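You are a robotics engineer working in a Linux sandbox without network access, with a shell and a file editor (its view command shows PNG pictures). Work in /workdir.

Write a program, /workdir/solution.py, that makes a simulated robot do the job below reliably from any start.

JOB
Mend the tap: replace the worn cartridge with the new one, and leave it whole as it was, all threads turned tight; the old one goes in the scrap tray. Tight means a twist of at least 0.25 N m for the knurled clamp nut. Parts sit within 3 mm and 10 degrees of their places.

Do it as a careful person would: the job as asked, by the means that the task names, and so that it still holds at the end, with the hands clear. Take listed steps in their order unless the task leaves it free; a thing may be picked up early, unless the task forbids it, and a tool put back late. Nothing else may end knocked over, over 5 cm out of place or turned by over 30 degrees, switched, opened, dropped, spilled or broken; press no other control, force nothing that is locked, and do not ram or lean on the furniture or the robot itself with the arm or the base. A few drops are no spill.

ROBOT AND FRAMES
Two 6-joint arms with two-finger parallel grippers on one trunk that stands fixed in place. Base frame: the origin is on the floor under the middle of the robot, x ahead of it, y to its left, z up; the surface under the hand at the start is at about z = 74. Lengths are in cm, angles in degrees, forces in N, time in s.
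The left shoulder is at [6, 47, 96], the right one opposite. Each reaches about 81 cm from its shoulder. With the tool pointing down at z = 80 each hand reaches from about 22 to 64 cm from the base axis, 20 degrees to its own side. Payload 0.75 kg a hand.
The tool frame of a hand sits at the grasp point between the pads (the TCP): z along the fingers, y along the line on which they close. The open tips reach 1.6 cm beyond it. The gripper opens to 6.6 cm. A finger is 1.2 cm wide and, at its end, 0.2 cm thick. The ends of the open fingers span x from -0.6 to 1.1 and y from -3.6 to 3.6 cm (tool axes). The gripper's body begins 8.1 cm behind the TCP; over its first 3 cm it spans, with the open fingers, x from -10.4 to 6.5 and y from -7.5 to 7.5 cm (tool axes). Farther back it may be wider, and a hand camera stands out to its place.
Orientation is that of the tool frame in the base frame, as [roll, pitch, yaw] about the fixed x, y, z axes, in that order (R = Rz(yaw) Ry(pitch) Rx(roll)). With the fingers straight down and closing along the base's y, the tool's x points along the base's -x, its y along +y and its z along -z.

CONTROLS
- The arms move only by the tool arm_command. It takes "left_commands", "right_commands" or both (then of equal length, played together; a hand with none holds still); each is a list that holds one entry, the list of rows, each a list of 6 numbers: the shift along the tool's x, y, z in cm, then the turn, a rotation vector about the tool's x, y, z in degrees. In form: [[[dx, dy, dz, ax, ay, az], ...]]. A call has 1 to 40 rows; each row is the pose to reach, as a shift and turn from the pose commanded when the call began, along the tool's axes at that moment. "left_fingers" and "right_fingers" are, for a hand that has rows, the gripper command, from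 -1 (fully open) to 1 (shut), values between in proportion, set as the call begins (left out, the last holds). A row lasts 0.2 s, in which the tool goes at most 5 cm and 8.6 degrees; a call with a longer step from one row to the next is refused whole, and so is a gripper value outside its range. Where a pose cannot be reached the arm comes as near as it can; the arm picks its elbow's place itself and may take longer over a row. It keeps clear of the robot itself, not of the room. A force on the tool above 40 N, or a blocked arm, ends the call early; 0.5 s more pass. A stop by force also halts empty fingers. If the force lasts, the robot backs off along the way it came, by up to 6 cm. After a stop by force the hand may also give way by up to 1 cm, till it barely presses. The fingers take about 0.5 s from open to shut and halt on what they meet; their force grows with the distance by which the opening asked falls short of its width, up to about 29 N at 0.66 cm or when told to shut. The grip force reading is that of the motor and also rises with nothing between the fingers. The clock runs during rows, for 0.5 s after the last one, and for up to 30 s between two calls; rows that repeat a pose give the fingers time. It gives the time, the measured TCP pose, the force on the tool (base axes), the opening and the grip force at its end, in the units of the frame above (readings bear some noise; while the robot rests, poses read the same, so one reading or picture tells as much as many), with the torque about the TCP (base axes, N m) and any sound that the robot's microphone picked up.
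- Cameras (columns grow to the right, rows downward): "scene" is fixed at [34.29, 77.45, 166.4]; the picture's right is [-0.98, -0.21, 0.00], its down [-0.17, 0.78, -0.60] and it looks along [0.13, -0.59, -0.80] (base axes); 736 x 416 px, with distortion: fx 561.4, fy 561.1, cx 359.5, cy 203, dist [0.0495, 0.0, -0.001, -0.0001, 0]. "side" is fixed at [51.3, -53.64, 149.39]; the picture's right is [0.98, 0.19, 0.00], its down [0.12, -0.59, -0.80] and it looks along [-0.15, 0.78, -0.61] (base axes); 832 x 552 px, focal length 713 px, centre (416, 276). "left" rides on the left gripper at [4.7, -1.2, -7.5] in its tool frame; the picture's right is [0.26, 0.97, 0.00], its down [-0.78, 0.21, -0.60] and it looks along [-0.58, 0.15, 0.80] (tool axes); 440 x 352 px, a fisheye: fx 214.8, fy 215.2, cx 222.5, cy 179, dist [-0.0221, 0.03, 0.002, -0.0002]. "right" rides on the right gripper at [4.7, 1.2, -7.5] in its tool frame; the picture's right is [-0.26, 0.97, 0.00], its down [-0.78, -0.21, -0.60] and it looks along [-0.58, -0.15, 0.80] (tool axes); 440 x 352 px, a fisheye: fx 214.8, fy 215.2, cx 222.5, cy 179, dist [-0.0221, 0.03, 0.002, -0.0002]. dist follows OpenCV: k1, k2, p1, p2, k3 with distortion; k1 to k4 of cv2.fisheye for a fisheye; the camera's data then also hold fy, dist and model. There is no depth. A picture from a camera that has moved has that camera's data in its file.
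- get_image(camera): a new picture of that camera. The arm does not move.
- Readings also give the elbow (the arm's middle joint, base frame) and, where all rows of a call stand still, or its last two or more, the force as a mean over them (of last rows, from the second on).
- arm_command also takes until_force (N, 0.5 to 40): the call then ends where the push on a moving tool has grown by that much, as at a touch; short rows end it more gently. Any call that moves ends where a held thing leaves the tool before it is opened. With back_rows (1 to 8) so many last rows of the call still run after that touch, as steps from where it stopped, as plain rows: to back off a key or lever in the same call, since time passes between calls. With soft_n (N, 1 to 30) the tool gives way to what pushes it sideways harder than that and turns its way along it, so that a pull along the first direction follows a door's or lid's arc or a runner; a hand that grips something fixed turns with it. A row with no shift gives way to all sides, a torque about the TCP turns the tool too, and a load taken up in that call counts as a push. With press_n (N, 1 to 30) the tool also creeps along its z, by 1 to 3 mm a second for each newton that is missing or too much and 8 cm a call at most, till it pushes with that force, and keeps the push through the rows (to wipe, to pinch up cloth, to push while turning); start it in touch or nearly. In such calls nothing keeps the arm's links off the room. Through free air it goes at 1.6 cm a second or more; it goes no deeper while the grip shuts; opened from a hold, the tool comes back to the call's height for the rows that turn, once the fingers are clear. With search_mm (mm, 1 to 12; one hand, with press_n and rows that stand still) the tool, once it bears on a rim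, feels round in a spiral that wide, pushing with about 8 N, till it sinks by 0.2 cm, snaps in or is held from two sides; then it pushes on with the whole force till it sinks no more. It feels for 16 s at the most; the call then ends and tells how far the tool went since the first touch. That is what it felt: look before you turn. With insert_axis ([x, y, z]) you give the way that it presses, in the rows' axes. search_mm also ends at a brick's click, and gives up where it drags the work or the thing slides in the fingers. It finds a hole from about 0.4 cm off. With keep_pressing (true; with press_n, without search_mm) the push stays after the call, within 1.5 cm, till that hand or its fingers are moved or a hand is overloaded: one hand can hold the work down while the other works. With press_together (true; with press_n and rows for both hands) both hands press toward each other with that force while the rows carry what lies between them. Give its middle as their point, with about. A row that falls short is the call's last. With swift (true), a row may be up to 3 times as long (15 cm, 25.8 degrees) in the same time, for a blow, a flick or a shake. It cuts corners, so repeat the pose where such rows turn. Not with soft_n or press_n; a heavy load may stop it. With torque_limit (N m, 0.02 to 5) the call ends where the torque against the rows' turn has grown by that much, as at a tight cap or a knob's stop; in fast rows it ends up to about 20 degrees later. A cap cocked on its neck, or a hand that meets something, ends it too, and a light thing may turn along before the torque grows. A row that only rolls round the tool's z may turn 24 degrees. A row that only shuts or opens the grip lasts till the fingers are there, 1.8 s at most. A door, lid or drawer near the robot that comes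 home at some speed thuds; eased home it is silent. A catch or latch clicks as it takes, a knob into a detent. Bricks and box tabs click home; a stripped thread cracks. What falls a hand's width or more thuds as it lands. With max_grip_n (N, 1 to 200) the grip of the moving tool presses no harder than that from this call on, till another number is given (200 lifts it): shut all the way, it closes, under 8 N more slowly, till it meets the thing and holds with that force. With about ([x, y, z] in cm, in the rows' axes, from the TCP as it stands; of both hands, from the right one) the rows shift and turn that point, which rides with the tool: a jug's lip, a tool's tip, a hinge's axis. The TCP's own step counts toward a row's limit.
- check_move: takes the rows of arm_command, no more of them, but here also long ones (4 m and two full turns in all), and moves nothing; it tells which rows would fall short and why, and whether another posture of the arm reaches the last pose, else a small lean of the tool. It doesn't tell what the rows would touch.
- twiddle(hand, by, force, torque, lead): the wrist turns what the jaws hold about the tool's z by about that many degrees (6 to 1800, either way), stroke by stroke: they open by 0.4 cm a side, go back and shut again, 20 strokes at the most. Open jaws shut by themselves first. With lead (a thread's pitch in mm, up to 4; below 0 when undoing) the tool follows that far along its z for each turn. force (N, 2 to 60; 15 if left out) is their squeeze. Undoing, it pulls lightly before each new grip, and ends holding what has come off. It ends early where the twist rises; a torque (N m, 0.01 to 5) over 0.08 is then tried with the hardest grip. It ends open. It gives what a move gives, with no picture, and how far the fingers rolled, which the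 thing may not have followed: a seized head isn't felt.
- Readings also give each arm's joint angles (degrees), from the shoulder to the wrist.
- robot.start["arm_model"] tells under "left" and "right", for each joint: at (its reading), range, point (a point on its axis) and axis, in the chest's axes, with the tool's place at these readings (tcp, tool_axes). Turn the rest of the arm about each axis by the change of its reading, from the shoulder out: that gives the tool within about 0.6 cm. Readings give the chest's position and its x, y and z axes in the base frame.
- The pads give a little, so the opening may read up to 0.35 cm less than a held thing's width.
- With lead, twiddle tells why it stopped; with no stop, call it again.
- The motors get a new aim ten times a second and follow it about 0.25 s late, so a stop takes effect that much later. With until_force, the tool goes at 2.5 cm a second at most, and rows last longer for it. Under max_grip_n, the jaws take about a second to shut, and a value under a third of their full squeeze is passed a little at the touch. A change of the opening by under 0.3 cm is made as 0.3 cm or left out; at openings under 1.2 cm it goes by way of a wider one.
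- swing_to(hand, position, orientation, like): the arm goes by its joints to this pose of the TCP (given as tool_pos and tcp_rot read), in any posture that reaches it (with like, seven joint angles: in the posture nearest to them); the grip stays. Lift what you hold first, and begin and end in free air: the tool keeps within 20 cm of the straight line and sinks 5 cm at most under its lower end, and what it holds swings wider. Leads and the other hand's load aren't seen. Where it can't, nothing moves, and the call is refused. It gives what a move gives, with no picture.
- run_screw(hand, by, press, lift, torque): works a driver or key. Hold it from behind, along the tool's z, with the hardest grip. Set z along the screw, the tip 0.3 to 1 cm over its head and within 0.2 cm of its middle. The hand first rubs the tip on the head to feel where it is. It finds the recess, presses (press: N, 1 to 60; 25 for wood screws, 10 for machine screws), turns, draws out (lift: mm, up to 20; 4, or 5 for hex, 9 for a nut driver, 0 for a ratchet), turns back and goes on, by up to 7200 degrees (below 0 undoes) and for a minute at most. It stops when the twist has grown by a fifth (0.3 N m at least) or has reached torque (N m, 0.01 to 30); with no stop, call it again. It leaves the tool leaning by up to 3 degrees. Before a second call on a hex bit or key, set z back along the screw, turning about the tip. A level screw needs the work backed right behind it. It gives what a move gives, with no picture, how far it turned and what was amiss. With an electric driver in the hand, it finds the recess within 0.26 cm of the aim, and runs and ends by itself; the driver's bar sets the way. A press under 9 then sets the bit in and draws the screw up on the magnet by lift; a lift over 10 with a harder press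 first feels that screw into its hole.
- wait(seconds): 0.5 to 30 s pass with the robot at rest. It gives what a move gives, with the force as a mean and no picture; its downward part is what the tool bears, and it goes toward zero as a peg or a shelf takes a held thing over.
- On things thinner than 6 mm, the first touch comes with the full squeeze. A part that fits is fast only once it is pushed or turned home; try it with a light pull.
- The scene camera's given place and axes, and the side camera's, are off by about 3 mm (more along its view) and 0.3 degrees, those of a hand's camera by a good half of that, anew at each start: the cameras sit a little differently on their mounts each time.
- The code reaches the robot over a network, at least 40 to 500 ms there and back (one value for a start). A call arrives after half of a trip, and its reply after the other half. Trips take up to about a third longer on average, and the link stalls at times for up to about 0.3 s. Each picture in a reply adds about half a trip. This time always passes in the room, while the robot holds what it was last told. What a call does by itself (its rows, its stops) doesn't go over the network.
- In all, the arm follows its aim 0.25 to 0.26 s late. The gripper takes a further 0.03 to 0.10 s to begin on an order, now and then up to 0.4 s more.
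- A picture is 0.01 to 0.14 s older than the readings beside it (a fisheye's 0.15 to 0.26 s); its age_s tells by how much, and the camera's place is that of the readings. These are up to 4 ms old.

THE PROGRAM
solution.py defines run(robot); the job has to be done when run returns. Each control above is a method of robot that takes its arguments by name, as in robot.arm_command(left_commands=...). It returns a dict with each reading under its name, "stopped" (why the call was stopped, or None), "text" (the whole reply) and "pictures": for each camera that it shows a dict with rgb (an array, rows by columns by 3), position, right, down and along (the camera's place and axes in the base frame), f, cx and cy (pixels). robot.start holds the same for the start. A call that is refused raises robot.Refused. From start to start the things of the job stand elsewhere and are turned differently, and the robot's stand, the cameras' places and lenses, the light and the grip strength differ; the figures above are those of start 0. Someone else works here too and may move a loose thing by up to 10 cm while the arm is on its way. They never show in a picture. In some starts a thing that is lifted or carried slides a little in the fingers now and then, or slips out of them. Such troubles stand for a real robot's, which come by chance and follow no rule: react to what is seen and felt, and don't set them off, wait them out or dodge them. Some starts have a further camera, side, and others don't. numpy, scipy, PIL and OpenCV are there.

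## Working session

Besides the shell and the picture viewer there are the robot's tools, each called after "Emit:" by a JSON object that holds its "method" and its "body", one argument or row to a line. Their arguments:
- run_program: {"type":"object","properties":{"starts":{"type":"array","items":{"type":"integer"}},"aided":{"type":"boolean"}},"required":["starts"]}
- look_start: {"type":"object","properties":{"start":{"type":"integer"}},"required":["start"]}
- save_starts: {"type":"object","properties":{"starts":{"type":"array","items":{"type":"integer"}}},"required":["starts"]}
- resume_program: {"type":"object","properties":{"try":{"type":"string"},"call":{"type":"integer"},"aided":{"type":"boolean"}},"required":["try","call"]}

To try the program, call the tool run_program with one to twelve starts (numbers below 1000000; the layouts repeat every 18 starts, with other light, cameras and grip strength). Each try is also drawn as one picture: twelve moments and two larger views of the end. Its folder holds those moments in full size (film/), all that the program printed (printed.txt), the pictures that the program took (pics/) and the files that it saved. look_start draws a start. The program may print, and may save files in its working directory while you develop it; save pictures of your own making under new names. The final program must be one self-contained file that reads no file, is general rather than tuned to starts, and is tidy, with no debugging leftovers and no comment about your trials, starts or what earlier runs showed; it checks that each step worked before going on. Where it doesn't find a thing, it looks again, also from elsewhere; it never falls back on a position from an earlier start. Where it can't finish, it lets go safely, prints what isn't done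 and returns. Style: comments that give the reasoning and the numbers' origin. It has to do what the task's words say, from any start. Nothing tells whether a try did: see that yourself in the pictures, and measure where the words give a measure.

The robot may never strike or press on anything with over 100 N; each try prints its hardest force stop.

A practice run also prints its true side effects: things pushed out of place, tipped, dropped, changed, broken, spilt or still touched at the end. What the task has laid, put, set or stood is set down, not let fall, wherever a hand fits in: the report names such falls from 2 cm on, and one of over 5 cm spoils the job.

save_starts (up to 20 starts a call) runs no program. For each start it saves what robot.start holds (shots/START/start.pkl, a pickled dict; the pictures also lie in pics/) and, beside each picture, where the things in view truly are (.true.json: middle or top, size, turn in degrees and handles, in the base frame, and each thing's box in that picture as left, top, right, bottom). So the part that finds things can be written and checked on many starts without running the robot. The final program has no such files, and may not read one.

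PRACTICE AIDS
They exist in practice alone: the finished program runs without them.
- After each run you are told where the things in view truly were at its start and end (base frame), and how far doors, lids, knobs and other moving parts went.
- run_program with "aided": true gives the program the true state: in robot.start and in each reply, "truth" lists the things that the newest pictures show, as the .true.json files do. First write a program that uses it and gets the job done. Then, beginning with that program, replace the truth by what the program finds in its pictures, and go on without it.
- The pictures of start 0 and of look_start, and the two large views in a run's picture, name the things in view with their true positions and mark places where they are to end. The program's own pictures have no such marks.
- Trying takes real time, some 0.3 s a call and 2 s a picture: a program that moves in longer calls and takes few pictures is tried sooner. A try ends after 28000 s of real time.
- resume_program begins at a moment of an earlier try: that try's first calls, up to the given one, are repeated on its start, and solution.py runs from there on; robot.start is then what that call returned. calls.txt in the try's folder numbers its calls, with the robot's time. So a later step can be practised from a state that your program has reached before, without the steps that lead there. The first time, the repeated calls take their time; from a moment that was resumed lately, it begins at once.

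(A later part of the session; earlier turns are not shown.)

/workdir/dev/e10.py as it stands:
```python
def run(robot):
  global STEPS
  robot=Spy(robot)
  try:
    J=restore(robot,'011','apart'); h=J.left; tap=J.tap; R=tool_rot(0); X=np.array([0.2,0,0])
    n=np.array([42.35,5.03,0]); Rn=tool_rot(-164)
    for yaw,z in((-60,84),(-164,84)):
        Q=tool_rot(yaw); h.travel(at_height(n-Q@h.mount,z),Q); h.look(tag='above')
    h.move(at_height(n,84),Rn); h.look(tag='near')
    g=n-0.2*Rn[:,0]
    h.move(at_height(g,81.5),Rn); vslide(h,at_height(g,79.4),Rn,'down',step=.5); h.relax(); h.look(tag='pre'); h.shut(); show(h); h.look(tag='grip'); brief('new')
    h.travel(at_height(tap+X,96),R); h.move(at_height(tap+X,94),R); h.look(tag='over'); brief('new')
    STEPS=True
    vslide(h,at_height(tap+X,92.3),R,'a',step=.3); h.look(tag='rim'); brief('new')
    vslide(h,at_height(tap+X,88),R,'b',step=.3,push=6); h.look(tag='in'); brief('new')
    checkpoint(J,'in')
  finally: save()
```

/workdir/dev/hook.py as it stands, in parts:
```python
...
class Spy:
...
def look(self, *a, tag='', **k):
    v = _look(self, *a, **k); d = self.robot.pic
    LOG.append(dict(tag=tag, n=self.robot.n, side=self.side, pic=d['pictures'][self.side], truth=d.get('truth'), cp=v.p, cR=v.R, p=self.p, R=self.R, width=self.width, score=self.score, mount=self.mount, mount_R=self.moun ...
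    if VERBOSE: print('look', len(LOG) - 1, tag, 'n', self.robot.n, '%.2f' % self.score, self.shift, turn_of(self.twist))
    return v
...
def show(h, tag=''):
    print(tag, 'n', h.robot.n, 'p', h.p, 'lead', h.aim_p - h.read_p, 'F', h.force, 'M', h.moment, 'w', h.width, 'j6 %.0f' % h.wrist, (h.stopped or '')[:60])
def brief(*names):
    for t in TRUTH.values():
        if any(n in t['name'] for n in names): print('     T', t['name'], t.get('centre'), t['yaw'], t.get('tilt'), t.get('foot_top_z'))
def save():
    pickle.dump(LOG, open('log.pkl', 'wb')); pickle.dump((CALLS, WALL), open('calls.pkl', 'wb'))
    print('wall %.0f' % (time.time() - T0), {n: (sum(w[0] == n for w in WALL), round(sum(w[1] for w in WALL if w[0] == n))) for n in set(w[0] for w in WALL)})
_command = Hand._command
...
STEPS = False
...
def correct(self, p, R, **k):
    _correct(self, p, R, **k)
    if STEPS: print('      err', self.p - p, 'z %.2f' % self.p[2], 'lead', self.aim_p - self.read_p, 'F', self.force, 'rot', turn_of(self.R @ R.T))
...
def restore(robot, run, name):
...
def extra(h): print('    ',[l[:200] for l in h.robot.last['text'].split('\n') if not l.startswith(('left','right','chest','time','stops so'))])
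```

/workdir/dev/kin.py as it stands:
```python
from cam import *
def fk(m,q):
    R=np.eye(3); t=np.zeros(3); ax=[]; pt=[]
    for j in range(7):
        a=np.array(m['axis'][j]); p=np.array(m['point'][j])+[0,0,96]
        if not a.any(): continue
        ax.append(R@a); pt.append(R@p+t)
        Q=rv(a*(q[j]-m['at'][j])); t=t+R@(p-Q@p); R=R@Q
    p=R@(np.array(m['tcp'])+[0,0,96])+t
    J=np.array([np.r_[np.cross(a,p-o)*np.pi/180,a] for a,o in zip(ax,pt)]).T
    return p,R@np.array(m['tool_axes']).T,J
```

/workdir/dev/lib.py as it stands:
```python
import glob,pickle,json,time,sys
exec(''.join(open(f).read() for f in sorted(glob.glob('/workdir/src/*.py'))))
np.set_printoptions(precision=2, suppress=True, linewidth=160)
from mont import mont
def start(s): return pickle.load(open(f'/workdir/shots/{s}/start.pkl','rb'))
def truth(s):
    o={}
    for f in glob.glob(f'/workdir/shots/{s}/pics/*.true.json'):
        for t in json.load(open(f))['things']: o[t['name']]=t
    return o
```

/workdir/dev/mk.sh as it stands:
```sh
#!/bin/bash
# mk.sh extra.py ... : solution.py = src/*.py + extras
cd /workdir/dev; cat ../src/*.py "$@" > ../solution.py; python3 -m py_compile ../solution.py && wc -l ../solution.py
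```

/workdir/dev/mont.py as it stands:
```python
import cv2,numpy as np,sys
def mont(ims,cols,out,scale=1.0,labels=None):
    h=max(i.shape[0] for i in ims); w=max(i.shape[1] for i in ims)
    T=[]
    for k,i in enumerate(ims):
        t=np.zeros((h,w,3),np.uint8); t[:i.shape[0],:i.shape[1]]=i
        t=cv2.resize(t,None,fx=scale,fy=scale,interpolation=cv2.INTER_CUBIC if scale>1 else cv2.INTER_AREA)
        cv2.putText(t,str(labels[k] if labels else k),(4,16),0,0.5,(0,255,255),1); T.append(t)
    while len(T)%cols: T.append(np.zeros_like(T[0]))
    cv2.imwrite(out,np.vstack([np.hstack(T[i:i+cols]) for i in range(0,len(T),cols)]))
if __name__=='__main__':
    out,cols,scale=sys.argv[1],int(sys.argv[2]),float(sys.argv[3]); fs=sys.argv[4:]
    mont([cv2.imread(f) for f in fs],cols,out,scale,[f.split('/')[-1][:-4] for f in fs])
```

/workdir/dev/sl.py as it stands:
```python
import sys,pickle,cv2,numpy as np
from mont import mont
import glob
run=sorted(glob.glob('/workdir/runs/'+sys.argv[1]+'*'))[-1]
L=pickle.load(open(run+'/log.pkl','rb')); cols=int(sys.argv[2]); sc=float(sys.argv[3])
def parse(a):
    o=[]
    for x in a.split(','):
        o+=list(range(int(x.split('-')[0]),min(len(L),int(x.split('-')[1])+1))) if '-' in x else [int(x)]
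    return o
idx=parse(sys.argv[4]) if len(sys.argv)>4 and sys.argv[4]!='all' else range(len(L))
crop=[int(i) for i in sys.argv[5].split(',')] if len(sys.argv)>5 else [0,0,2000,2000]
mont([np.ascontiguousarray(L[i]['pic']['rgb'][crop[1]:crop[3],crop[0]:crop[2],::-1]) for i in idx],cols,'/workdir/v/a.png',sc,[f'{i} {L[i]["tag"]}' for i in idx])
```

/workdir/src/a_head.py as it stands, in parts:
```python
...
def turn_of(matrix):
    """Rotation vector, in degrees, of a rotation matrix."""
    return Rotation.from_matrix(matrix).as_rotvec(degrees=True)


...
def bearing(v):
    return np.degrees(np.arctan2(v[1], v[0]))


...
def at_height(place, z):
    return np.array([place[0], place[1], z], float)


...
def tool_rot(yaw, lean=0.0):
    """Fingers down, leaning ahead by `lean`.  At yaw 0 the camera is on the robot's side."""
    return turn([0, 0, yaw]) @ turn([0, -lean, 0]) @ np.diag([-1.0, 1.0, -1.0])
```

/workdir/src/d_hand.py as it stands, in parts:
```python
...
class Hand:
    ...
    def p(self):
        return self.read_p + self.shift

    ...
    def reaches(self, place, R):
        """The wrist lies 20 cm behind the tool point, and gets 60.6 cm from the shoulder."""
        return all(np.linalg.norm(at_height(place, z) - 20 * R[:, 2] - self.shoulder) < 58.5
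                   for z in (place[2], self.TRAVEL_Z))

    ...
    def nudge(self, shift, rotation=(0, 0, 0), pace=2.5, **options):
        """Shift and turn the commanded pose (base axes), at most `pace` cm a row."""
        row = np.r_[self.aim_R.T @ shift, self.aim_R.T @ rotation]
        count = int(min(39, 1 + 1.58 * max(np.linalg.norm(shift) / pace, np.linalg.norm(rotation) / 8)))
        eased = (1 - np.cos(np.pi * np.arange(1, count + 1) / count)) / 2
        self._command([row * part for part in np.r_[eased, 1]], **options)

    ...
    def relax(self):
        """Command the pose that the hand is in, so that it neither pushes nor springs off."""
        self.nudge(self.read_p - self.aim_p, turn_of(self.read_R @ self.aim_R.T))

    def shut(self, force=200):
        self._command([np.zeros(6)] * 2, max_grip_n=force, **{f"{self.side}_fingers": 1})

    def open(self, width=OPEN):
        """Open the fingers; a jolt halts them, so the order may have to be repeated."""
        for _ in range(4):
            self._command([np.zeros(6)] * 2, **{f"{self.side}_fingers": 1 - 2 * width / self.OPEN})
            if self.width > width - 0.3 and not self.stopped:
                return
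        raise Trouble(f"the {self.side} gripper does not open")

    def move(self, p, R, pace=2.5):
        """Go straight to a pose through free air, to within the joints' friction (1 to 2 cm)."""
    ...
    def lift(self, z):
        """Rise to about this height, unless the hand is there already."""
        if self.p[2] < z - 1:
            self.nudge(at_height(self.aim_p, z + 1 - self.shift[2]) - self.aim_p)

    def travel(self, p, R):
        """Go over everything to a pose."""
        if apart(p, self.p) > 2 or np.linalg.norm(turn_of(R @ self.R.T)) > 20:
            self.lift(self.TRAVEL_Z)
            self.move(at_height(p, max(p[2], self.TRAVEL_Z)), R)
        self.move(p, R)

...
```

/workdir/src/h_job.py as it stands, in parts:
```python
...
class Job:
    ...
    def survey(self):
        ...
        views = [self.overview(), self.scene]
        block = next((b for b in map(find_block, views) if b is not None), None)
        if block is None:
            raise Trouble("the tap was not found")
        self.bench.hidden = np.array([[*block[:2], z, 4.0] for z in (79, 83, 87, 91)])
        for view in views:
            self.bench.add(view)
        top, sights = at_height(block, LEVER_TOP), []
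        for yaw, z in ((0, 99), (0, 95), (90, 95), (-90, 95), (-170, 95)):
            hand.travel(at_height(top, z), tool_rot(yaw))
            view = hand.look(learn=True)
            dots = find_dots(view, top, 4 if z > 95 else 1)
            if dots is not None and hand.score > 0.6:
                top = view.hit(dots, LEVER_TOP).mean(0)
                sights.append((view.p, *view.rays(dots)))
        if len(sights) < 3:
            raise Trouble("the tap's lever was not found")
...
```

View /workdir/v/a.png

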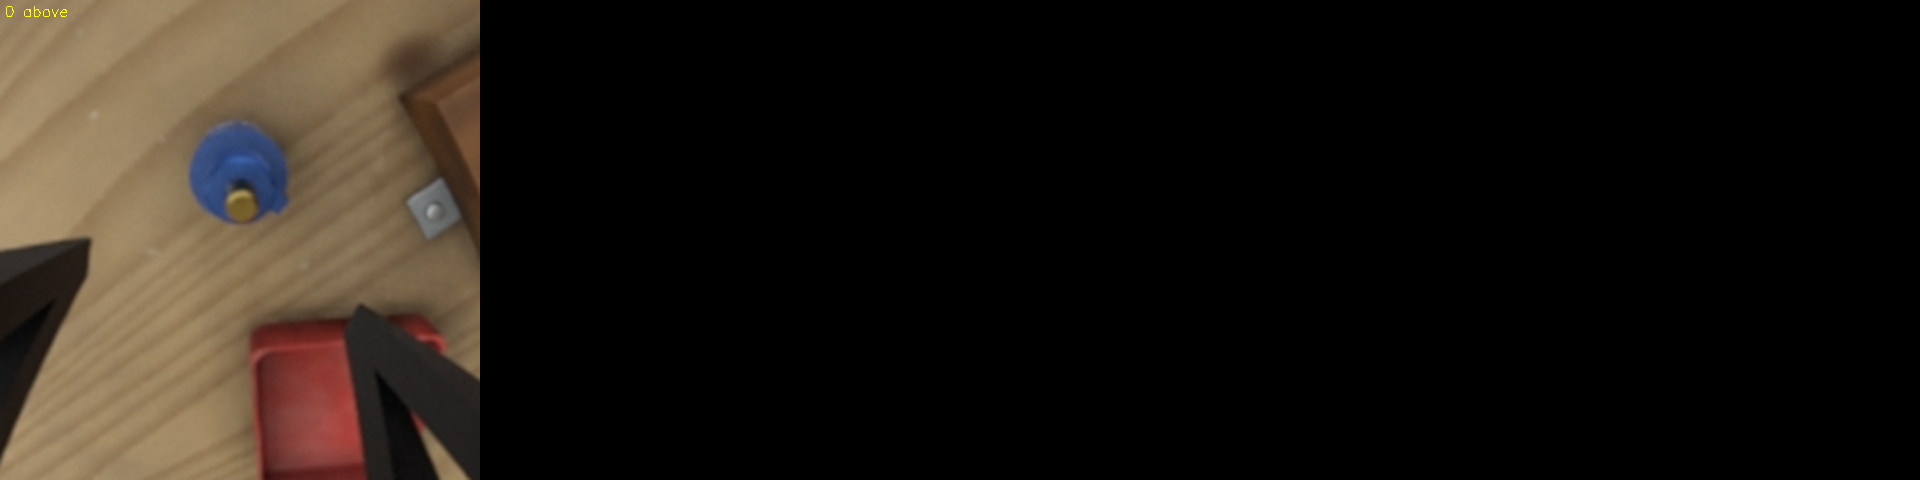

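```bash
cd /workdir/dev; python3 - <<'E'
from lib import *
C,W=pickle.load(open('../runs/012_start14/calls.pkl','rb'))
for c in C: print(c['n'],c['aim_p'],c['p'],bearing(c['aim_R'][:,1])-90,c['q'],c['rows'],[l[:200] for l in c['text'].split('\n') if not l.startswith(('left','right','chest','time','stops so'))])
print(W)
print(start(0)['arm_model']['left'])
E
```

```text
326 [41.23  5.34 96.82] [41.23  5.57 95.67] -47.97479935175734 [50.0, 44.9, 0.0, 40.3, -1.1, 97.5, 1.9] 7 []
327 [45.47  1.87 95.82] [42.8   3.95 96.69] -58.21259574124794 [49.9, 56.3, 0.0, 16.2, -1.2, 108.2, -2.4] 5 []
328 [45.47  1.87 83.82] [42.88  3.97 84.97] -58.21259574124801 [49.8, 52.0, 0.0, 47.3, -1.1, 81.3, -2.3] 9 []
330 [45.47  1.87 96.85] [42.6   4.29 97.49] -58.21259574124801 [49.8, 56.4, 0.0, 14.4, -1.2, 110.3, -2.6] 10 []
331 [45.47  1.87 96.85] [42.69  4.26 96.98] -165.3943033957996 [49.8, 57.0, 0.0, 14.4, -1.3, 110.1, -34.8] 7 []
332 [42.68  4.25 97.4 ] [42.68  4.25 97.4 ] -84.21047094932095 [49.8, 57.3, 0.0, 12.8, -1.3, 110.9, -34.9] 6 []
[('arm_command', 3.5862770080566406, 3.5), ('arm_command', 1.167417287826538, 1.1000000000000227), ('arm_command', 2.678684949874878, 2.3999999999999773), ('get_image', 0.8281264305114746, -449.2), ('arm_command', 2.740288734436035, 452.3), ('arm_command', 1.2081096172332764, 1.099999999999966), ('arm_command', 0.8766753673553467, 0.8000000000000114)]
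{'at': [37.19, -5.4, 0.01, 79.44, -0.06, 106.81, 37.05], 'range': [[-175.0, 175.0], [-104.0, 70.0], [0.0, 0.0], [2.0, 178.0], [-175.0, 175.0], [-105.0, 126.0], [-175.0, 175.0]], 'point': [[6.0, 47.0, -4.81], [6.0, 47.0, 0.0], [6.0, 47.0, 0.0], [8.47, 45.12, 30.43], [23.79, 33.5, 35.93], [31.45, 27.69, 38.67], [31.34, 27.79, 28.2]], 'axis': [[0.0, 0.0, -1.0], [0.6044, 0.7967, 0.0], [0.0, 0.0, 0.0], [0.6044, 0.7967, 0.0], [-0.766, 0.5811, -0.2749], [0.6042, 0.7968, 0.0011], [0.0112, -0.0099, 0.9999]], 'slides': [False, False, False, False, False, False, False], 'tcp': [31.24, 27.89, 18.7], 'tool_axes': [[-0.9999, 0.0012, 0.0104], [0.0013, 1.0, 0.0099], [-0.0104, 0.0099, -0.9999]]}
```

```bash
cd /workdir; python3 - <<'E'
s=open('src/d_hand.py').read()
s=s.replace("self.shoulder) < 58.5","self.shoulder) < 59.3")
s=s.replace("""        if self.p[2] < z - 1:
            self.nudge(at_height(self.aim_p, z + 1 - self.shift[2]) - self.aim_p)""","""        if self.p[2] < z - 1.5:
            self.nudge(at_height(self.aim_p, z - self.shift[2]) - self.aim_p)""")
open('src/d_hand.py','w').write(s)
s=open('src/h_job.py').read()
s=s.replace("((0, 99), (0, 95)","((0, 97), (0, 95)")
open('src/h_job.py','w').write(s)
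s=open('dev/e10.py').read()
s=s.replace("for yaw,z in((-60,84),(-164,84)):","for yaw,z in((-164,83),):").replace("h.travel(at_height(n-Q@h.mount,z),Q)","h.travel(at_height(n,88),Q); h.move(at_height(n-Q@h.mount*.85,84),Q); h.move(at_height(n-Q@h.mount*.85,82),Q)")
open('dev/e10.py','w').write(s)
E
dev/mk.sh hook.py e10.py
```

```text
793 ../solution.py
```

Emit:
{"method": "resume_program", "body": {
  "try": "011_start14",
  "call": 325,
  "aided": true
}}

```text
start 14: the program ran to its end; ended at 491 s after 40 calls; force stops 0; side effects: mixer cartridge is still touched; mixer cartridge does not stay where it was left; picture: runs/013_start14/film.png
truly, at the start (base frame, cm): new cartridge middle [42.0, 5.2, 77.6], turned 106.0 degrees; chrome shroud middle [49.0, 20.0, 87.0], turned -90.0 degrees; tap lever middle [52.6, 20.0, 90.2], turned -90.0 degrees; mixer scrap top [56.3, 1.4, 74.4], turned -34.0 degrees; scrap tray middle [56.3, 1.4, 75.2], turned -34.0 degrees
truly, at the end (base frame, cm): new cartridge middle [48.9, 19.9, 89.9], turned -90.0 degrees; pressure ring middle [41.2, 48.4, 74.5], turned -91.0 degrees; knurled clamp nut middle [31.3, 48.1, 75.3], turned 64.0 degrees; chrome shroud middle [33.5, 37.3, 75.9], turned -90.0 degrees; tap lever middle [47.3, 37.1, 75.3], turned -90.0 degrees; worn cartridge middle [33.8, 22.0, 77.6], turned -91.0 degrees; mixer scrap top [56.3, 1.4, 74.4], turned -34.0 degrees; scrap tray middle [56.3, 1.4, 75.2], turned -34.0 degrees; leaflet middle [85.9, 16.8, 87.3], turned -90.0 degrees
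look 0 above n 332 0.97 [ 0.22 -0.38  0.14] [-1.58  0.42 -1.71]
look 1 near n 334 0.96 [ 0.22 -0.34  0.15] [-1.65  0.38 -1.76]
down ok n 341 p [42.08  5.31 79.09] lead [-0.18 -0.11 -0.25] F [-3.9  5.2  0.2] M [-0.08 -0.08  0.02] w 6.58 j6 -112 
look 2 pre n 343 0.96 [ 0.22 -0.3   0.13] [-1.6   0.44 -1.72]
 n 344 p [42.16  5.4  79.07] lead [-0.08 -0.05  0.  ] F [-0.1  0.4  0.9] M [-0.11 -0.07  0.02] w 2.06 j6 -112 
look 3 grip n 345 0.96 [ 0.19 -0.36  0.12] [-1.63  0.41 -1.65]
     T new cartridge [42.0, 5.5, 77.7] 105.0 0 [74.0, 81.3]
look 4 over n 351 0.93 [ 0.28 -0.38  0.05] [-1.4  -0.24 -1.87]
     T new cartridge [49.1, 20.0, 92.2] -91.0 1 [88.5, 95.9]
      err [-0.   -0.05  0.21] z 93.42 lead [0.03 0.06 0.21] F [ 4.5 -2.8  1.2] rot [ 0.09 -0.12 -0.17]
      err [0.06 0.   0.16] z 93.28 lead [-0.03  0.06  0.05] F [ 4.3 -2.8  0.6] rot [-0.21 -0.11  0.13]
      err [ 0.04  0.03 -0.01] z 92.97 lead [-0.07  0.02  0.06] F [ 3.2 -2.5  0.6] rot [-0.21 -0.11  0.13]
      err [-0.04  0.04  0.1 ] z 92.77 lead [-0.03 -0.02 -0.04] F [ 2.9 -2.   0.9] rot [-0.21 -0.01  0.13]
      err [-0.05  0.09  0.23] z 92.70 lead [ 0.03 -0.11 -0.27] F [-3.6  2.5 -0.2] rot [-0.01  0.09  0.12]
      err [0.09 0.04 0.07] z 92.47 lead [-0.06 -0.16 -0.34] F [ 2.2 -0.8  2.1] rot [-0.21 -0.41  0.14]
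      err [-0.16  0.11 -0.23] z 92.05 lead [ 0.1  -0.27 -0.11] F [-5.9  3.8 -1.9] rot [ 0.49  0.58 -0.09]
a ok n 358 p [49.36 19.91 92.05] lead [ 0.1  -0.27 -0.11] F [-5.9  3.8 -1.9] M [-0.05 -0.12 -0.02] w 2.06 j6 34 
look 5 rim n 359 0.93 [ 0.28 -0.36  0.03] [-1.44 -0.25 -1.89]
     T new cartridge [48.8, 20.2, 90.7] -91.0 1 [87.0, 94.4]
      err [ 0.19 -0.18  0.2 ] z 91.93 lead [-0.09 -0.1  -0.31] F [ 1.5 -0.2  0.9] rot [-0.25 -0.53 -0.08]
      err [-0.   -0.09  0.05] z 91.68 lead [-0.09 -0.01 -0.36] F [ 2.5 -1.7  1. ] rot [-0.15 -0.03 -0.1 ]
      err [-0.03 -0.05  0.1 ] z 91.48 lead [-0.06  0.04 -0.46] F [-0.3 -0.7  0. ] rot [ 0.05  0.07 -0.1 ]
      err [-0.05 -0.08  0.13] z 91.31 lead [-0.01  0.11 -0.59] F [ 1.  -0.9  5.3] rot [-0.05 -0.03 -0.2 ]
      err [-0.06 -0.09  0.28] z 91.29 lead [ 0.05  0.2  -0.87] F [-0.2  0.1  9.7] rot [-0.05 -0.03  0.1 ]
b HELD n 364 p [49.46 19.71 91.29] lead [ 0.05  0.2  -0.87] F [-0.2  0.1  9.7] M [0.09 0.17 0.01] w 2.06 j6 35 
look 6 in n 365 0.93 [ 0.26 -0.36  0.05] [-1.41 -0.3  -1.78]
     T new cartridge [48.9, 19.9, 89.9] -90.0 1 [86.3, 93.6]
CHECKPOINT in 365
wall 74 {'arm_command': (33, 61), 'get_image': (7, 9)}
```

```bash
cd /workdir; cut -c1-150 runs/013*/printed.txt | head -22; cd dev; python3 sl.py 013 4 2 all 110,0,350,240
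```

```text
look 0 above n 332 0.97 [ 0.22 -0.38  0.14] [-1.58  0.42 -1.71]
look 1 near n 334 0.96 [ 0.22 -0.34  0.15] [-1.65  0.38 -1.76]
down ok n 341 p [42.08  5.31 79.09] lead [-0.18 -0.11 -0.25] F [-3.9  5.2  0.2] M [-0.08 -0.08  0.02] w 6.58 j6 -112 
look 2 pre n 343 0.96 [ 0.22 -0.3   0.13] [-1.6   0.44 -1.72]
 n 344 p [42.16  5.4  79.07] lead [-0.08 -0.05  0.  ] F [-0.1  0.4  0.9] M [-0.11 -0.07  0.02] w 2.06 j6 -112 
look 3 grip n 345 0.96 [ 0.19 -0.36  0.12] [-1.63  0.41 -1.65]
     T new cartridge [42.0, 5.5, 77.7] 105.0 0 [74.0, 81.3]
look 4 over n 351 0.93 [ 0.28 -0.38  0.05] [-1.4  -0.24 -1.87]
     T new cartridge [49.1, 20.0, 92.2] -91.0 1 [88.5, 95.9]
      err [-0.   -0.05  0.21] z 93.42 lead [0.03 0.06 0.21] F [ 4.5 -2.8  1.2] rot [ 0.09 -0.12 -0.17]
      err [0.06 0.   0.16] z 93.28 lead [-0.03  0.06  0.05] F [ 4.3 -2.8  0.6] rot [-0.21 -0.11  0.13]
      err [ 0.04  0.03 -0.01] z 92.97 lead [-0.07  0.02  0.06] F [ 3.2 -2.5  0.6] rot [-0.21 -0.11  0.13]
      err [-0.04  0.04  0.1 ] z 92.77 lead [-0.03 -0.02 -0.04] F [ 2.9 -2.   0.9] rot [-0.21 -0.01  0.13]
      err [-0.05  0.09  0.23] z 92.70 lead [ 0.03 -0.11 -0.27] F [-3.6  2.5 -0.2] rot [-0.01  0.09  0.12]
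      err [0.09 0.04 0.07] z 92.47 lead [-0.06 -0.16 -0.34] F [ 2.2 -0.8  2.1] rot [-0.21 -0.41  0.14]
      err [-0.16  0.11 -0.23] z 92.05 lead [ 0.1  -0.27 -0.11] F [-5.9  3.8 -1.9] rot [ 0.49  0.58 -0.09]
a ok n 358 p [49.36 19.91 92.05] lead [ 0.1  -0.27 -0.11] F [-5.9  3.8 -1.9] M [-0.05 -0.12 -0.02] w 2.06 j6 34 
look 5 rim n 359 0.93 [ 0.28 -0.36  0.03] [-1.44 -0.25 -1.89]
     T new cartridge [48.8, 20.2, 90.7] -91.0 1 [87.0, 94.4]
      err [ 0.19 -0.18  0.2 ] z 91.93 lead [-0.09 -0.1  -0.31] F [ 1.5 -0.2  0.9] rot [-0.25 -0.53 -0.08]
      err [-0.   -0.09  0.05] z 91.68 lead [-0.09 -0.01 -0.36] F [ 2.5 -1.7  1. ] rot [-0.15 -0.03 -0.1 ]
      err [-0.03 -0.05  0.1 ] z 91.48 lead [-0.06  0.04 -0.46] F [-0.3 -0.7  0. ] rot [ 0.05  0.07 -0.1 ]
```

View /workdir/v/a.png

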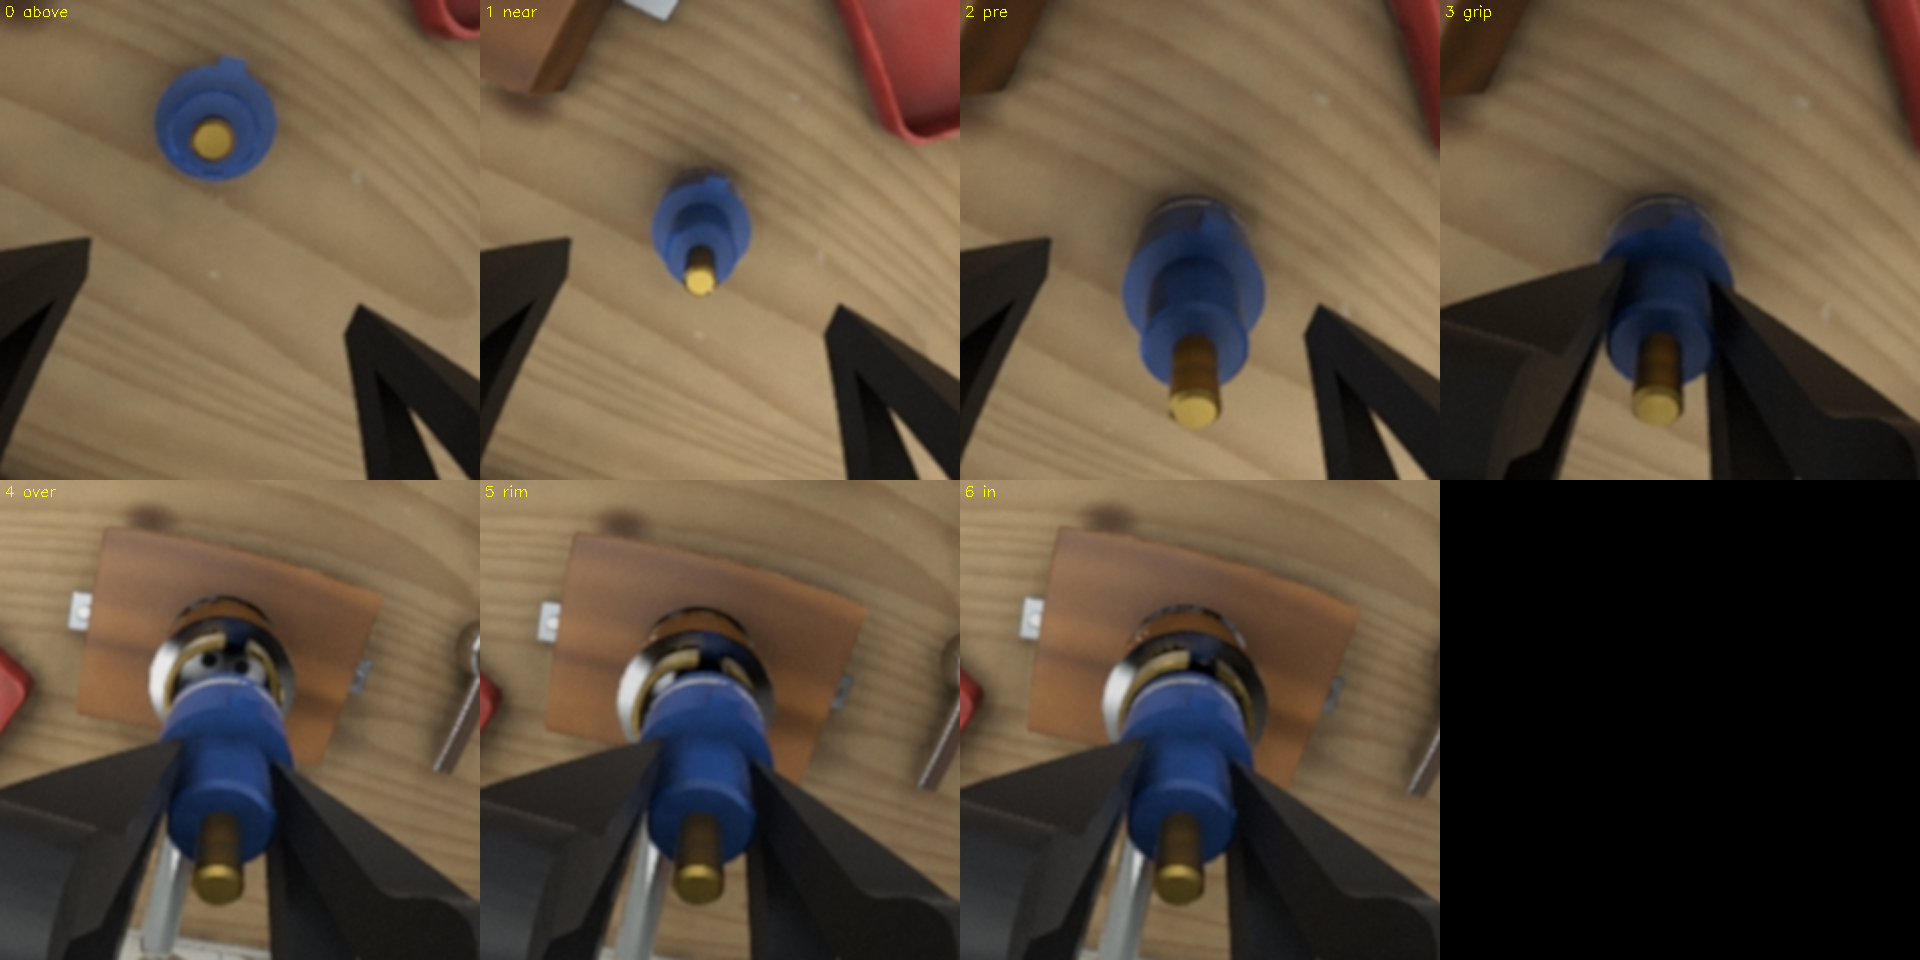

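```bash
cd /workdir/dev; cat > t9.py <<'E'
from lib import *
import kin
C,W=pickle.load(open(glob.glob('../runs/'+sys.argv[1]+'*/calls.pkl')[0],'rb'))
m=start(14)['arm_model']['left']
def ik(p,R,q):
    q=np.array(q,float)
    for i in range(5):
        P,Q,J=kin.fk(m,q); q[[0,1,3,4,5,6]]+=np.linalg.solve(J,np.r_[p-P,turn_of(R@Q.T)])
    return q[[0,1,3,4,5,6]],J
A=[];B=[]
prev=None
for c in C:
    qa,_=ik(c['aim_p'],c['aim_R'],c['q']); qr,J=ik(c['p'],c['R'],c['q'])
    tau=-(J[:3].T@c['F']/100*180/np.pi+J[3:].T@c['M'])
    if prev is not None: print(c['n'],'dcmd',qa-prev[0],'dq',qr-prev[1],'lag',qa-qr,'tau',tau)
    prev=qa,qr; A.append(qa-qr); B.append(tau)
A=np.array(A);B=np.array(B)
for j in range(6): print(j,np.polyfit(A[:,j],B[:,j],1),np.corrcoef(A[:,j],B[:,j])[0,1])
E
python3 t9.py 013
```

```text
327 dcmd [   0.     -0.02    0.03   -0.04   -0.08 -116.89] dq [   0.01   -0.05   -0.46   -0.03   -0.15 -116.66] lag [-0.01 -0.78 -0.54  0.48  0.5  -0.25] tau [ 0.04  0.43  2.02  0.02  2.   -0.02]
328 dcmd [-0.56  1.2  -2.22 -0.53  0.69  2.03] dq [-0.39  0.01 -1.95 -0.31  1.06  1.76] lag [-0.18  0.41 -0.81  0.26  0.13  0.02] tau [-0.12 -0.82 -1.36 -0.14 -1.05 -0.01]
329 dcmd [  0.     0.84  13.77  -0.   -14.61   0.3 ] dq [ -0.02   0.83  12.52   0.03 -14.19   0.32] lag [-0.16  0.42  0.45  0.23 -0.29  0.01] tau [ 0.33  1.21  1.04  0.09  0.32 -0.01]
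330 dcmd [ 4.34  0.63  6.64  0.05 -7.19  4.48] dq [ 3.94  0.84  6.39 -0.   -7.13  4.42] lag [ 0.24  0.21  0.7   0.28 -0.35  0.07] tau [-0.28  0.73  0.5  -0.08  0.08  0.02]
331 dcmd [ 0.    1.51  1.12 -0.02 -2.63  0.06] dq [-0.    1.56  0.8  -0.05 -2.27 -0.03] lag [ 0.24  0.17  1.02  0.31 -0.72  0.15] tau [ 0.08  1.11  0.8  -0.03  0.14 -0.03]
333 dcmd [-4.28  0.29 -4.63 -0.25  4.22 -4.39] dq [-4.    0.42 -3.75 -0.11  3.73 -3.86] lag [-0.04  0.04  0.14  0.17 -0.23 -0.37] tau [ 0.1  -0.83 -2.02 -0.05 -1.44 -0.  ]
335 dcmd [ 0.22  1.79  1.56 -0.03 -3.26  0.36] dq [ 0.05  1.46  1.18 -0.02 -3.18  0.03] lag [ 0.13  0.36  0.51  0.16 -0.31 -0.05] tau [-0.02  1.61  1.26 -0.    0.35 -0.01]
336 dcmd [ 0.13  0.3   0.43  0.16 -0.16 -0.05] dq [ 0.23  0.27  0.78  0.03 -0.6   0.05] lag [ 0.04  0.39  0.16  0.29  0.13 -0.15] tau [-0.25  0.88  0.38 -0.1  -0.03 -0.01]
337 dcmd [-0.1   0.54 -0.05  0.13 -0.37 -0.08] dq [ 0.01  0.58  0.06 -0.05 -0.   -0.06] lag [-0.07  0.36  0.06  0.47 -0.23 -0.16] tau [-0.48  0.35 -0.67 -0.12 -0.82 -0.02]
338 dcmd [-0.11  0.45  0.12  0.17 -1.08 -0.  ] dq [-0.03  0.59 -0.07  0.29 -0.95 -0.11] lag [-0.15  0.22  0.25  0.35 -0.37 -0.05] tau [-0.19  0.31 -0.22 -0.   -0.42  0.01]
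339 dcmd [-0.08  0.33  0.37 -0.13 -0.78  0.13] dq [ 0.01  0.26  0.01 -0.13 -0.75  0.37] lag [-0.24  0.29  0.6   0.36 -0.4  -0.29] tau [-0.1   1.34  1.06 -0.09  0.26 -0.01]
340 dcmd [-0.09  0.31  0.42 -0.   -0.33 -0.22] dq [-0.27  0.27  0.54  0.05 -0.69 -0.26] lag [-0.06  0.33  0.47  0.31 -0.04 -0.25] tau [-0.16  1.09  1.03 -0.05  0.39 -0.02]
341 dcmd [ 0.18  0.2  -0.05 -0.05  0.12  0.05] dq [ 0.    0.23  0.49 -0.03  0.13  0.02] lag [ 0.11  0.3  -0.07  0.29 -0.05 -0.22] tau [ 0.27 -0.88 -1.83  0.07 -1.18 -0.02]
342 dcmd [-0.11 -0.3   0.07 -0.29  0.05  0.22] dq [ 0.02  0.04 -0.08 -0.14  0.09  0.07] lag [-0.02 -0.04  0.08  0.14 -0.09 -0.07] tau [-0.14  0.59 -0.57 -0.07 -0.74 -0.02]
344 dcmd [ 0.  0. -0.  0.  0.  0.] dq [-0.02  0.08 -0.16 -0.14  0.13 -0.07] lag [ 0.   -0.12  0.23  0.28 -0.22  0.  ] tau [ 0.12  0.56  0.26  0.01  0.05 -0.02]
346 dcmd [ -0.    -7.05 -19.58   0.07  26.62  -0.65] dq [  0.06  -6.16 -18.98   0.04  26.3   -0.6 ] lag [-0.06 -1.01 -0.36  0.31  0.1  -0.05] tau [ 0.77 -1.68 -1.3   0.23 -0.4  -0.02]
347 dcmd [ -0.01   0.01  -0.02   0.07   0.07 144.7 ] dq [ -0.01   0.    -1.16   0.01   0.91 144.52] lag [-0.06 -1.    0.77  0.37 -0.74  0.14] tau [ 0.15 -0.9  -0.9   0.04 -0.46  0.02]
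348 dcmd [-17.15 -12.29  21.88  -0.26 -10.66   2.12] dq [-17.06 -12.34  23.05   0.04 -11.82   2.19] lag [-0.15 -0.95 -0.4   0.07  0.41  0.07] tau [-0.21  0.18  2.15 -0.1   1.76 -0.02]
349 dcmd [-0. -0.  0.  0. -0.  0.] dq [ 0.01 -0.02  0.02  0.    0.    0.01] lag [-0.16 -0.92 -0.42  0.07  0.41  0.06] tau [ 0.03  0.19  2.09 -0.02  1.71 -0.  ]
350 dcmd [ 0.    0.49  3.   -0.01 -3.49  0.1 ] dq [-0.09 -0.06  2.75 -0.04 -3.27  0.01] lag [-0.07 -0.37 -0.17  0.1   0.19  0.15] tau [ 0.19 -0.04  1.54  0.04  1.3  -0.04]
352 dcmd [-0.24  0.01  0.55  0.65 -0.49  0.15] dq [-0.14 -0.04  0.23  0.51 -0.16  0.09] lag [-0.17 -0.32  0.15  0.24 -0.13  0.21] tau [-0.02  0.62  1.51  0.06  0.92  0.02]
353 dcmd [-0.1   0.09  0.43  0.14 -0.47  0.06] dq [-0.18 -0.03  0.31  0.25 -0.45  0.09] lag [-0.09 -0.21  0.27  0.14 -0.15  0.18] tau [-0.09  0.32  1.3   0.05  0.89  0.03]
354 dcmd [ 0.08  0.17  0.3  -0.11 -0.25 -0.03] dq [-0.02  0.04  0.54 -0.   -0.57 -0.01] lag [ 0.01 -0.08  0.03  0.03  0.18  0.16] tau [-0.22  0.3   1.05 -0.03  0.68  0.  ]
355 dcmd [ 0.1   0.25  0.16 -0.11 -0.19 -0.01] dq [ 0.02 -0.02  0.43  0.06 -0.32  0.01] lag [ 0.09  0.19 -0.25 -0.13  0.31  0.14] tau [-0.08  0.46  1.03  0.03  0.59 -0.01]
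356 dcmd [ 0.08  0.35 -0.02 -0.16 -0.2  -0.01] dq [ 0.    0.1  -0.04 -0.11  0.13  0.02] lag [ 0.17  0.44 -0.23 -0.19 -0.02  0.11] tau [ 0.12 -0.13 -1.03 -0.   -0.75 -0.  ]
357 dcmd [ 0.08  0.28  0.1  -0.05 -0.44 -0.03] dq [ 0.01  0.    0.44 -0.12 -0.96  0.05] lag [ 0.24  0.71 -0.57 -0.12  0.5   0.04] tau [0.23 1.03 1.08 0.07 0.34 0.01]
358 dcmd [ 0.07  0.32 -0.19  0.07  0.32 -0.07] dq [ 0.09  0.57 -0.15 -0.02  0.8  -0.12] lag [ 0.21  0.47 -0.6  -0.04  0.02  0.09] tau [ 0.04 -1.12 -2.21  0.03 -1.26  0.02]
360 dcmd [ 0.01  0.02  0.53  0.05 -1.28  0.12] dq [ 0.1   0.06  0.08 -0.04 -1.44  0.14] lag [ 0.12  0.44 -0.15  0.05  0.18  0.07] tau [0.29 0.4  0.5  0.12 0.15 0.03]
361 dcmd [-0.09  0.02  0.56  0.1  -0.   -0.01] dq [-0.05  0.01  0.47  0.2  -0.01 -0.09] lag [ 0.08  0.45 -0.07 -0.05  0.19  0.15] tau [-0.04  0.51  0.94  0.04  0.47 -0.02]
362 dcmd [-0.04  0.12  0.37 -0.11 -0.39  0.08] dq [ 0.02  0.14  0.15 -0.11 -0.1   0.05] lag [ 0.02  0.43  0.15 -0.05 -0.1   0.18] tau [-0.41 -0.13 -0.1  -0.18 -0.11  0.03]
363 dcmd [-0.06  0.08  0.44  0.   -0.61  0.04] dq [ 0.03 -0.03  0.39  0.02 -0.49 -0.07] lag [-0.08  0.55  0.21 -0.07 -0.22  0.29] tau [-0.09  2.59  1.71 -0.08  0.08 -0.03]
364 dcmd [-0.1   0.2   0.24 -0.02 -0.39  0.11] dq [ 0.01  0.01  0.03  0.01 -0.03  0.31] lag [-0.19  0.74  0.42 -0.09 -0.58  0.09] tau [-0.    4.73  2.57  0.01 -0.27 -0.01]
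0 [0.19 0.01] 0.10442088075238103
1 [1.07 0.38] 0.47740682073912716
2 [0.54 0.38] 0.1969203026337853
3 [ 0.01 -0.01] 0.018489087414309054
4 [1.11 0.16] 0.43115517044587415
5 [ 0.03 -0.01] 0.274373020146179
```

```bash
cd /workdir/dev; cat > t9.py <<'E'
from lib import *
import kin
C,W=pickle.load(open(glob.glob('../runs/'+sys.argv[1]+'*/calls.pkl')[0],'rb'))
m=start(14)['arm_model']['left']; I=[0,1,3,4,5,6]
def ik(p,R,q):
    q=np.array(q,float)
    for i in range(5):
        P,Q,J=kin.fk(m,q); q[I]+=np.linalg.solve(J,np.r_[p-P,turn_of(R@Q.T)])
    return q[I],J
prev=None
for c in C[int(sys.argv[2]):int(sys.argv[3])]:
    qa,_=ik(c['aim_p'],c['aim_R'],c['q']); qr=np.array(c['q'])[I]; qk,_=ik(c['p'],c['R'],c['q'])
    if prev is not None: print(c['n'],c['rows'],'dcmd',qa-prev[0],'dq',qr-prev[1],'lag',qa-qr,'ik-q',qk-qr)
    prev=qa,qr
E
python3 t9.py 013 6 100; python3 -c "
import pickle
C,W=pickle.load(open('../runs/013_start14/calls.pkl','rb')); print(C[-3]['text'])"
```

```text
335 3 dcmd [ 0.22  1.79  1.56 -0.03 -3.26  0.36] dq [ 0.1  1.4  1.2  0.  -3.2  0. ] lag [ 0.12  0.44  0.4   0.15 -0.22 -0.02] ik-q [-0.01  0.08 -0.1  -0.01  0.08  0.03]
336 2 dcmd [ 0.13  0.3   0.43  0.16 -0.16 -0.05] dq [ 0.2  0.4  0.7  0.  -0.5  0.1] lag [ 0.06  0.34  0.13  0.31  0.12 -0.17] ik-q [ 0.02 -0.05 -0.03  0.02 -0.02 -0.03]
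337 2 dcmd [-0.1   0.54 -0.05  0.13 -0.37 -0.08] dq [ 0.   0.6  0.   0.   0.  -0.1] lag [-0.04  0.28  0.08  0.44 -0.26 -0.15] ik-q [ 0.03 -0.07  0.03 -0.03 -0.02  0.01]
338 2 dcmd [-0.11  0.45  0.12  0.17 -1.08 -0.  ] dq [ 0.   0.5  0.   0.3 -0.9 -0.1] lag [-0.15  0.23  0.2   0.31 -0.43 -0.05] ik-q [-0.    0.01 -0.04 -0.04 -0.07 -0.  ]
339 2 dcmd [-0.08  0.33  0.37 -0.13 -0.78  0.13] dq [ 0.   0.2  0.  -0.1 -0.8  0.3] lag [-0.23  0.36  0.57  0.29 -0.42 -0.22] ik-q [ 0.01  0.07 -0.03 -0.07 -0.02  0.07]
340 2 dcmd [-0.09  0.31  0.42 -0.   -0.33 -0.22] dq [-0.2  0.3  0.6  0.  -0.8 -0.2] lag [-0.11  0.37  0.39  0.29  0.05 -0.24] ik-q [-0.05  0.05 -0.08 -0.02  0.09  0.  ]
341 2 dcmd [ 0.18  0.2  -0.05 -0.05  0.12  0.05] dq [0.  0.3 0.4 0.  0.3 0. ] lag [ 0.06  0.27 -0.06  0.24 -0.13 -0.19] ik-q [-0.05 -0.02  0.01 -0.05 -0.08  0.03]
342 2 dcmd [-0.11 -0.3   0.07 -0.29  0.05  0.22] dq [ 0.   0.   0.  -0.1  0.   0. ] lag [-0.05 -0.02  0.01  0.05 -0.08  0.03] ik-q [-0.03  0.02 -0.07 -0.09  0.01  0.09]
344 2 dcmd [ 0.  0. -0.  0.  0.  0.] dq [ 0.   0.  -0.1 -0.2  0.   0. ] lag [-0.05 -0.02  0.11  0.25 -0.08  0.03] ik-q [-0.05  0.1  -0.12 -0.03  0.14  0.02]
346 12 dcmd [ -0.    -7.05 -19.58   0.07  26.62  -0.65] dq [  0.   -6.1 -19.    0.   26.4  -0.6] lag [-0.05 -0.97 -0.47  0.32  0.14 -0.03] ik-q [ 0.01  0.04 -0.1   0.01  0.04  0.02]
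347 9 dcmd [ -0.01   0.01  -0.02   0.07   0.07 144.7 ] dq [  0.    0.   -1.2   0.1   0.9 144.5] lag [-0.05 -0.96  0.71  0.29 -0.69  0.18] ik-q [ 0.01  0.04 -0.06 -0.08  0.05  0.04]
348 12 dcmd [-17.15 -12.29  21.88  -0.26 -10.66   2.12] dq [-17.  -12.3  22.9  -0.1 -11.7   2.3] lag [-0.21 -0.95 -0.31  0.13  0.34 -0.  ] ik-q [-0.06 -0.    0.09  0.06 -0.07 -0.07]
349 2 dcmd [-0. -0.  0.  0. -0.  0.] dq [0.  0.  0.1 0.  0.  0. ] lag [-0.21 -0.95 -0.41  0.13  0.34 -0.  ] ik-q [-0.05 -0.03  0.01  0.06 -0.07 -0.06]
350 3 dcmd [ 0.    0.49  3.   -0.01 -3.49  0.1 ] dq [-0.1 -0.1  2.7  0.  -3.3  0. ] lag [-0.11 -0.36 -0.11  0.12  0.16  0.09] ik-q [-0.04  0.02  0.06  0.02 -0.04 -0.05]
352 2 dcmd [-0.24  0.01  0.55  0.65 -0.49  0.15] dq [-0.2  0.   0.2  0.5 -0.2  0.1] lag [-0.15 -0.35  0.24  0.27 -0.13  0.15] ik-q [ 0.02 -0.02  0.09  0.02 -0.   -0.07]
353 2 dcmd [-0.1   0.09  0.43  0.14 -0.47  0.06] dq [-0.2  0.   0.3  0.3 -0.4  0. ] lag [-0.05 -0.26  0.37  0.11 -0.2   0.21] ik-q [ 0.04 -0.05  0.1  -0.02 -0.05  0.02]
354 2 dcmd [ 0.08  0.17  0.3  -0.11 -0.25 -0.03] dq [ 0.   0.   0.6  0.  -0.6  0. ] lag [ 0.03 -0.09  0.06  0.    0.15  0.18] ik-q [ 0.02 -0.01  0.04 -0.03 -0.03  0.02]
355 2 dcmd [ 0.1   0.25  0.16 -0.11 -0.19 -0.01] dq [ 0.   0.   0.4  0.  -0.3  0. ] lag [ 0.12  0.15 -0.18 -0.1   0.26  0.17] ik-q [ 0.04 -0.04  0.07  0.03 -0.05  0.03]
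356 2 dcmd [ 0.08  0.35 -0.02 -0.16 -0.2  -0.01] dq [0.  0.1 0.  0.  0.1 0. ] lag [ 0.2   0.4  -0.2  -0.27 -0.04  0.16] ik-q [ 0.04 -0.04  0.03 -0.08 -0.02  0.05]
357 2 dcmd [ 0.08  0.28  0.1  -0.05 -0.44 -0.03] dq [ 0.1  0.   0.4 -0.2 -0.9  0.1] lag [ 0.18  0.68 -0.5  -0.12  0.42  0.03] ik-q [-0.05 -0.03  0.07  0.   -0.08 -0.01]
358 2 dcmd [ 0.07  0.32 -0.19  0.07  0.32 -0.07] dq [ 0.1  0.5  0.   0.   0.6 -0.2] lag [ 0.15  0.51 -0.69 -0.06  0.14  0.15] ik-q [-0.06  0.04 -0.09 -0.02  0.12  0.07]
360 2 dcmd [ 0.01  0.02  0.53  0.05 -1.28  0.12] dq [ 0.   0.1  0.   0.  -1.3  0.1] lag [ 0.16  0.43 -0.16 -0.01  0.16  0.18] ik-q [ 0.04 -0.01 -0.   -0.06 -0.02  0.11]
361 2 dcmd [-0.09  0.02  0.56  0.1  -0.   -0.01] dq [ 0.   0.   0.5  0.1 -0.1  0.1] lag [ 0.07  0.45 -0.1  -0.01  0.26  0.07] ik-q [-0.01  0.   -0.03  0.04  0.07 -0.08]
362 2 dcmd [-0.04  0.12  0.37 -0.11 -0.39  0.08] dq [ 0.   0.1  0.2 -0.1 -0.1  0. ] lag [ 0.03  0.47  0.07 -0.02 -0.03  0.15] ik-q [ 0.01  0.04 -0.08  0.03  0.07 -0.03]
363 2 dcmd [-0.06  0.08  0.44  0.   -0.61  0.04] dq [ 0.1  0.   0.3  0.  -0.4  0. ] lag [-0.13  0.55  0.22 -0.01 -0.24  0.19] ik-q [-0.06  0.    0.01  0.06 -0.02 -0.1 ]
364 2 dcmd [-0.1   0.2   0.24 -0.02 -0.39  0.11] dq [ 0.   0.   0.   0.  -0.1  0.3] lag [-0.23  0.75  0.46 -0.03 -0.53  0.  ] ik-q [-0.04  0.01  0.04  0.06  0.05 -0.09]
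time_s: 489.1
left_tool_pos: [49.21, 20.11, 91.45]
left_tcp_rot: [178.5, -0.3, -178.2]
left_contact_force: [-0.3, -0.7, 0.0]
left_moment: [0.04, 0.13, -0.03]
left_width: 2.06
left_grasp_force: 27.6
left_joint angles: [32.3, 34.4, 0.0, 67.1, -1.1, 79.6, 34.3]
left_elbow: [24.5, 35.3, 117.4]
right_tool_pos: [27.87, -49.3, 103.72]
right_tcp_rot: [178.8, 0.1, -179.9]
right_contact_force: [-0.1, -0.5, 0.6]
right_moment: [-0.01, -0.02, -0.01]
right_width: 6.61
right_grasp_force: 0.0
right_joint angles: [-7.1, -26.3, 0.0, 119.8, 1.2, 86.6, -7.3]
right_elbow: [-1.89, -46.0, 125.5]
left joints allow a turn about the tool's z of: [210.0, -140.0]
chest position: [-0.0, 0.01, 96.01]
chest axes: [[1.0, 0.0, 0.0], [0.0, 1.0, 0.0], [0.0, 0.0, 1.0]]
stops so far: 1
```

```bash
cd /workdir; cat > dev/e11.py <<'E'
def run(robot):
  global STEPS
  robot=Spy(robot)
  try:
    J=restore(robot,'011','apart'); h=J.left; tap=J.tap; R=tool_rot(0); X=np.array([0.2,0,0])
    n=np.array([42.28,5.0,0]); Rn=tool_rot(-164)
    h.travel(at_height(n,88),Rn); h.look()
    g=n-0.2*Rn[:,0]
    h.move(at_height(g,81.5),Rn); h.correct(at_height(g,80.5),Rn); h.correct(at_height(g,79.4),Rn); show(h); h.relax(); h.shut(); show(h)
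    h.travel(at_height(tap+X,96),R); h.look(tag='over'); brief('new')
    for k,(off,press,pull) in enumerate((((0.15,0,0),6,{}),((0,-.25,0),10,dict(soft_n=2)),((-.3,.1,0),6,dict(soft_n=5)),((0,0,0),6,None))):
        t=tap+X+off
        h.move(at_height(t,94),R); show(h,'94'); h.correct(at_height(t,93),R); show(h,'93'); h.correct(at_height(t,92),R); show(h,'92')
        t0=robot.last['time_s']
        h._command([np.zeros(6)]*2,press_n=press,search_mm=4); show(h,'search %.1fs'%(robot.last['time_s']-t0)); extra(h); h.look(tag='searched'); brief('new')
        if pull is None: break
        h.aim_p,h.aim_R=h.read_p,h.read_R
        h.open(3.5); h.look(tag='let go'); brief('new'); h.correct(at_height(tap+X,88.7),R); h.shut(); show(h,'regrip')
        h._command([[0,0,-.5*i,0,0,0] for i in range(1,15)],**pull); show(h,'pulled'); extra(h); h.look(tag='pulled'); brief('new')
        h.lift(96)
  finally: save()
E
dev/mk.sh hook.py e11.py
```

```text
797 ../solution.py
```

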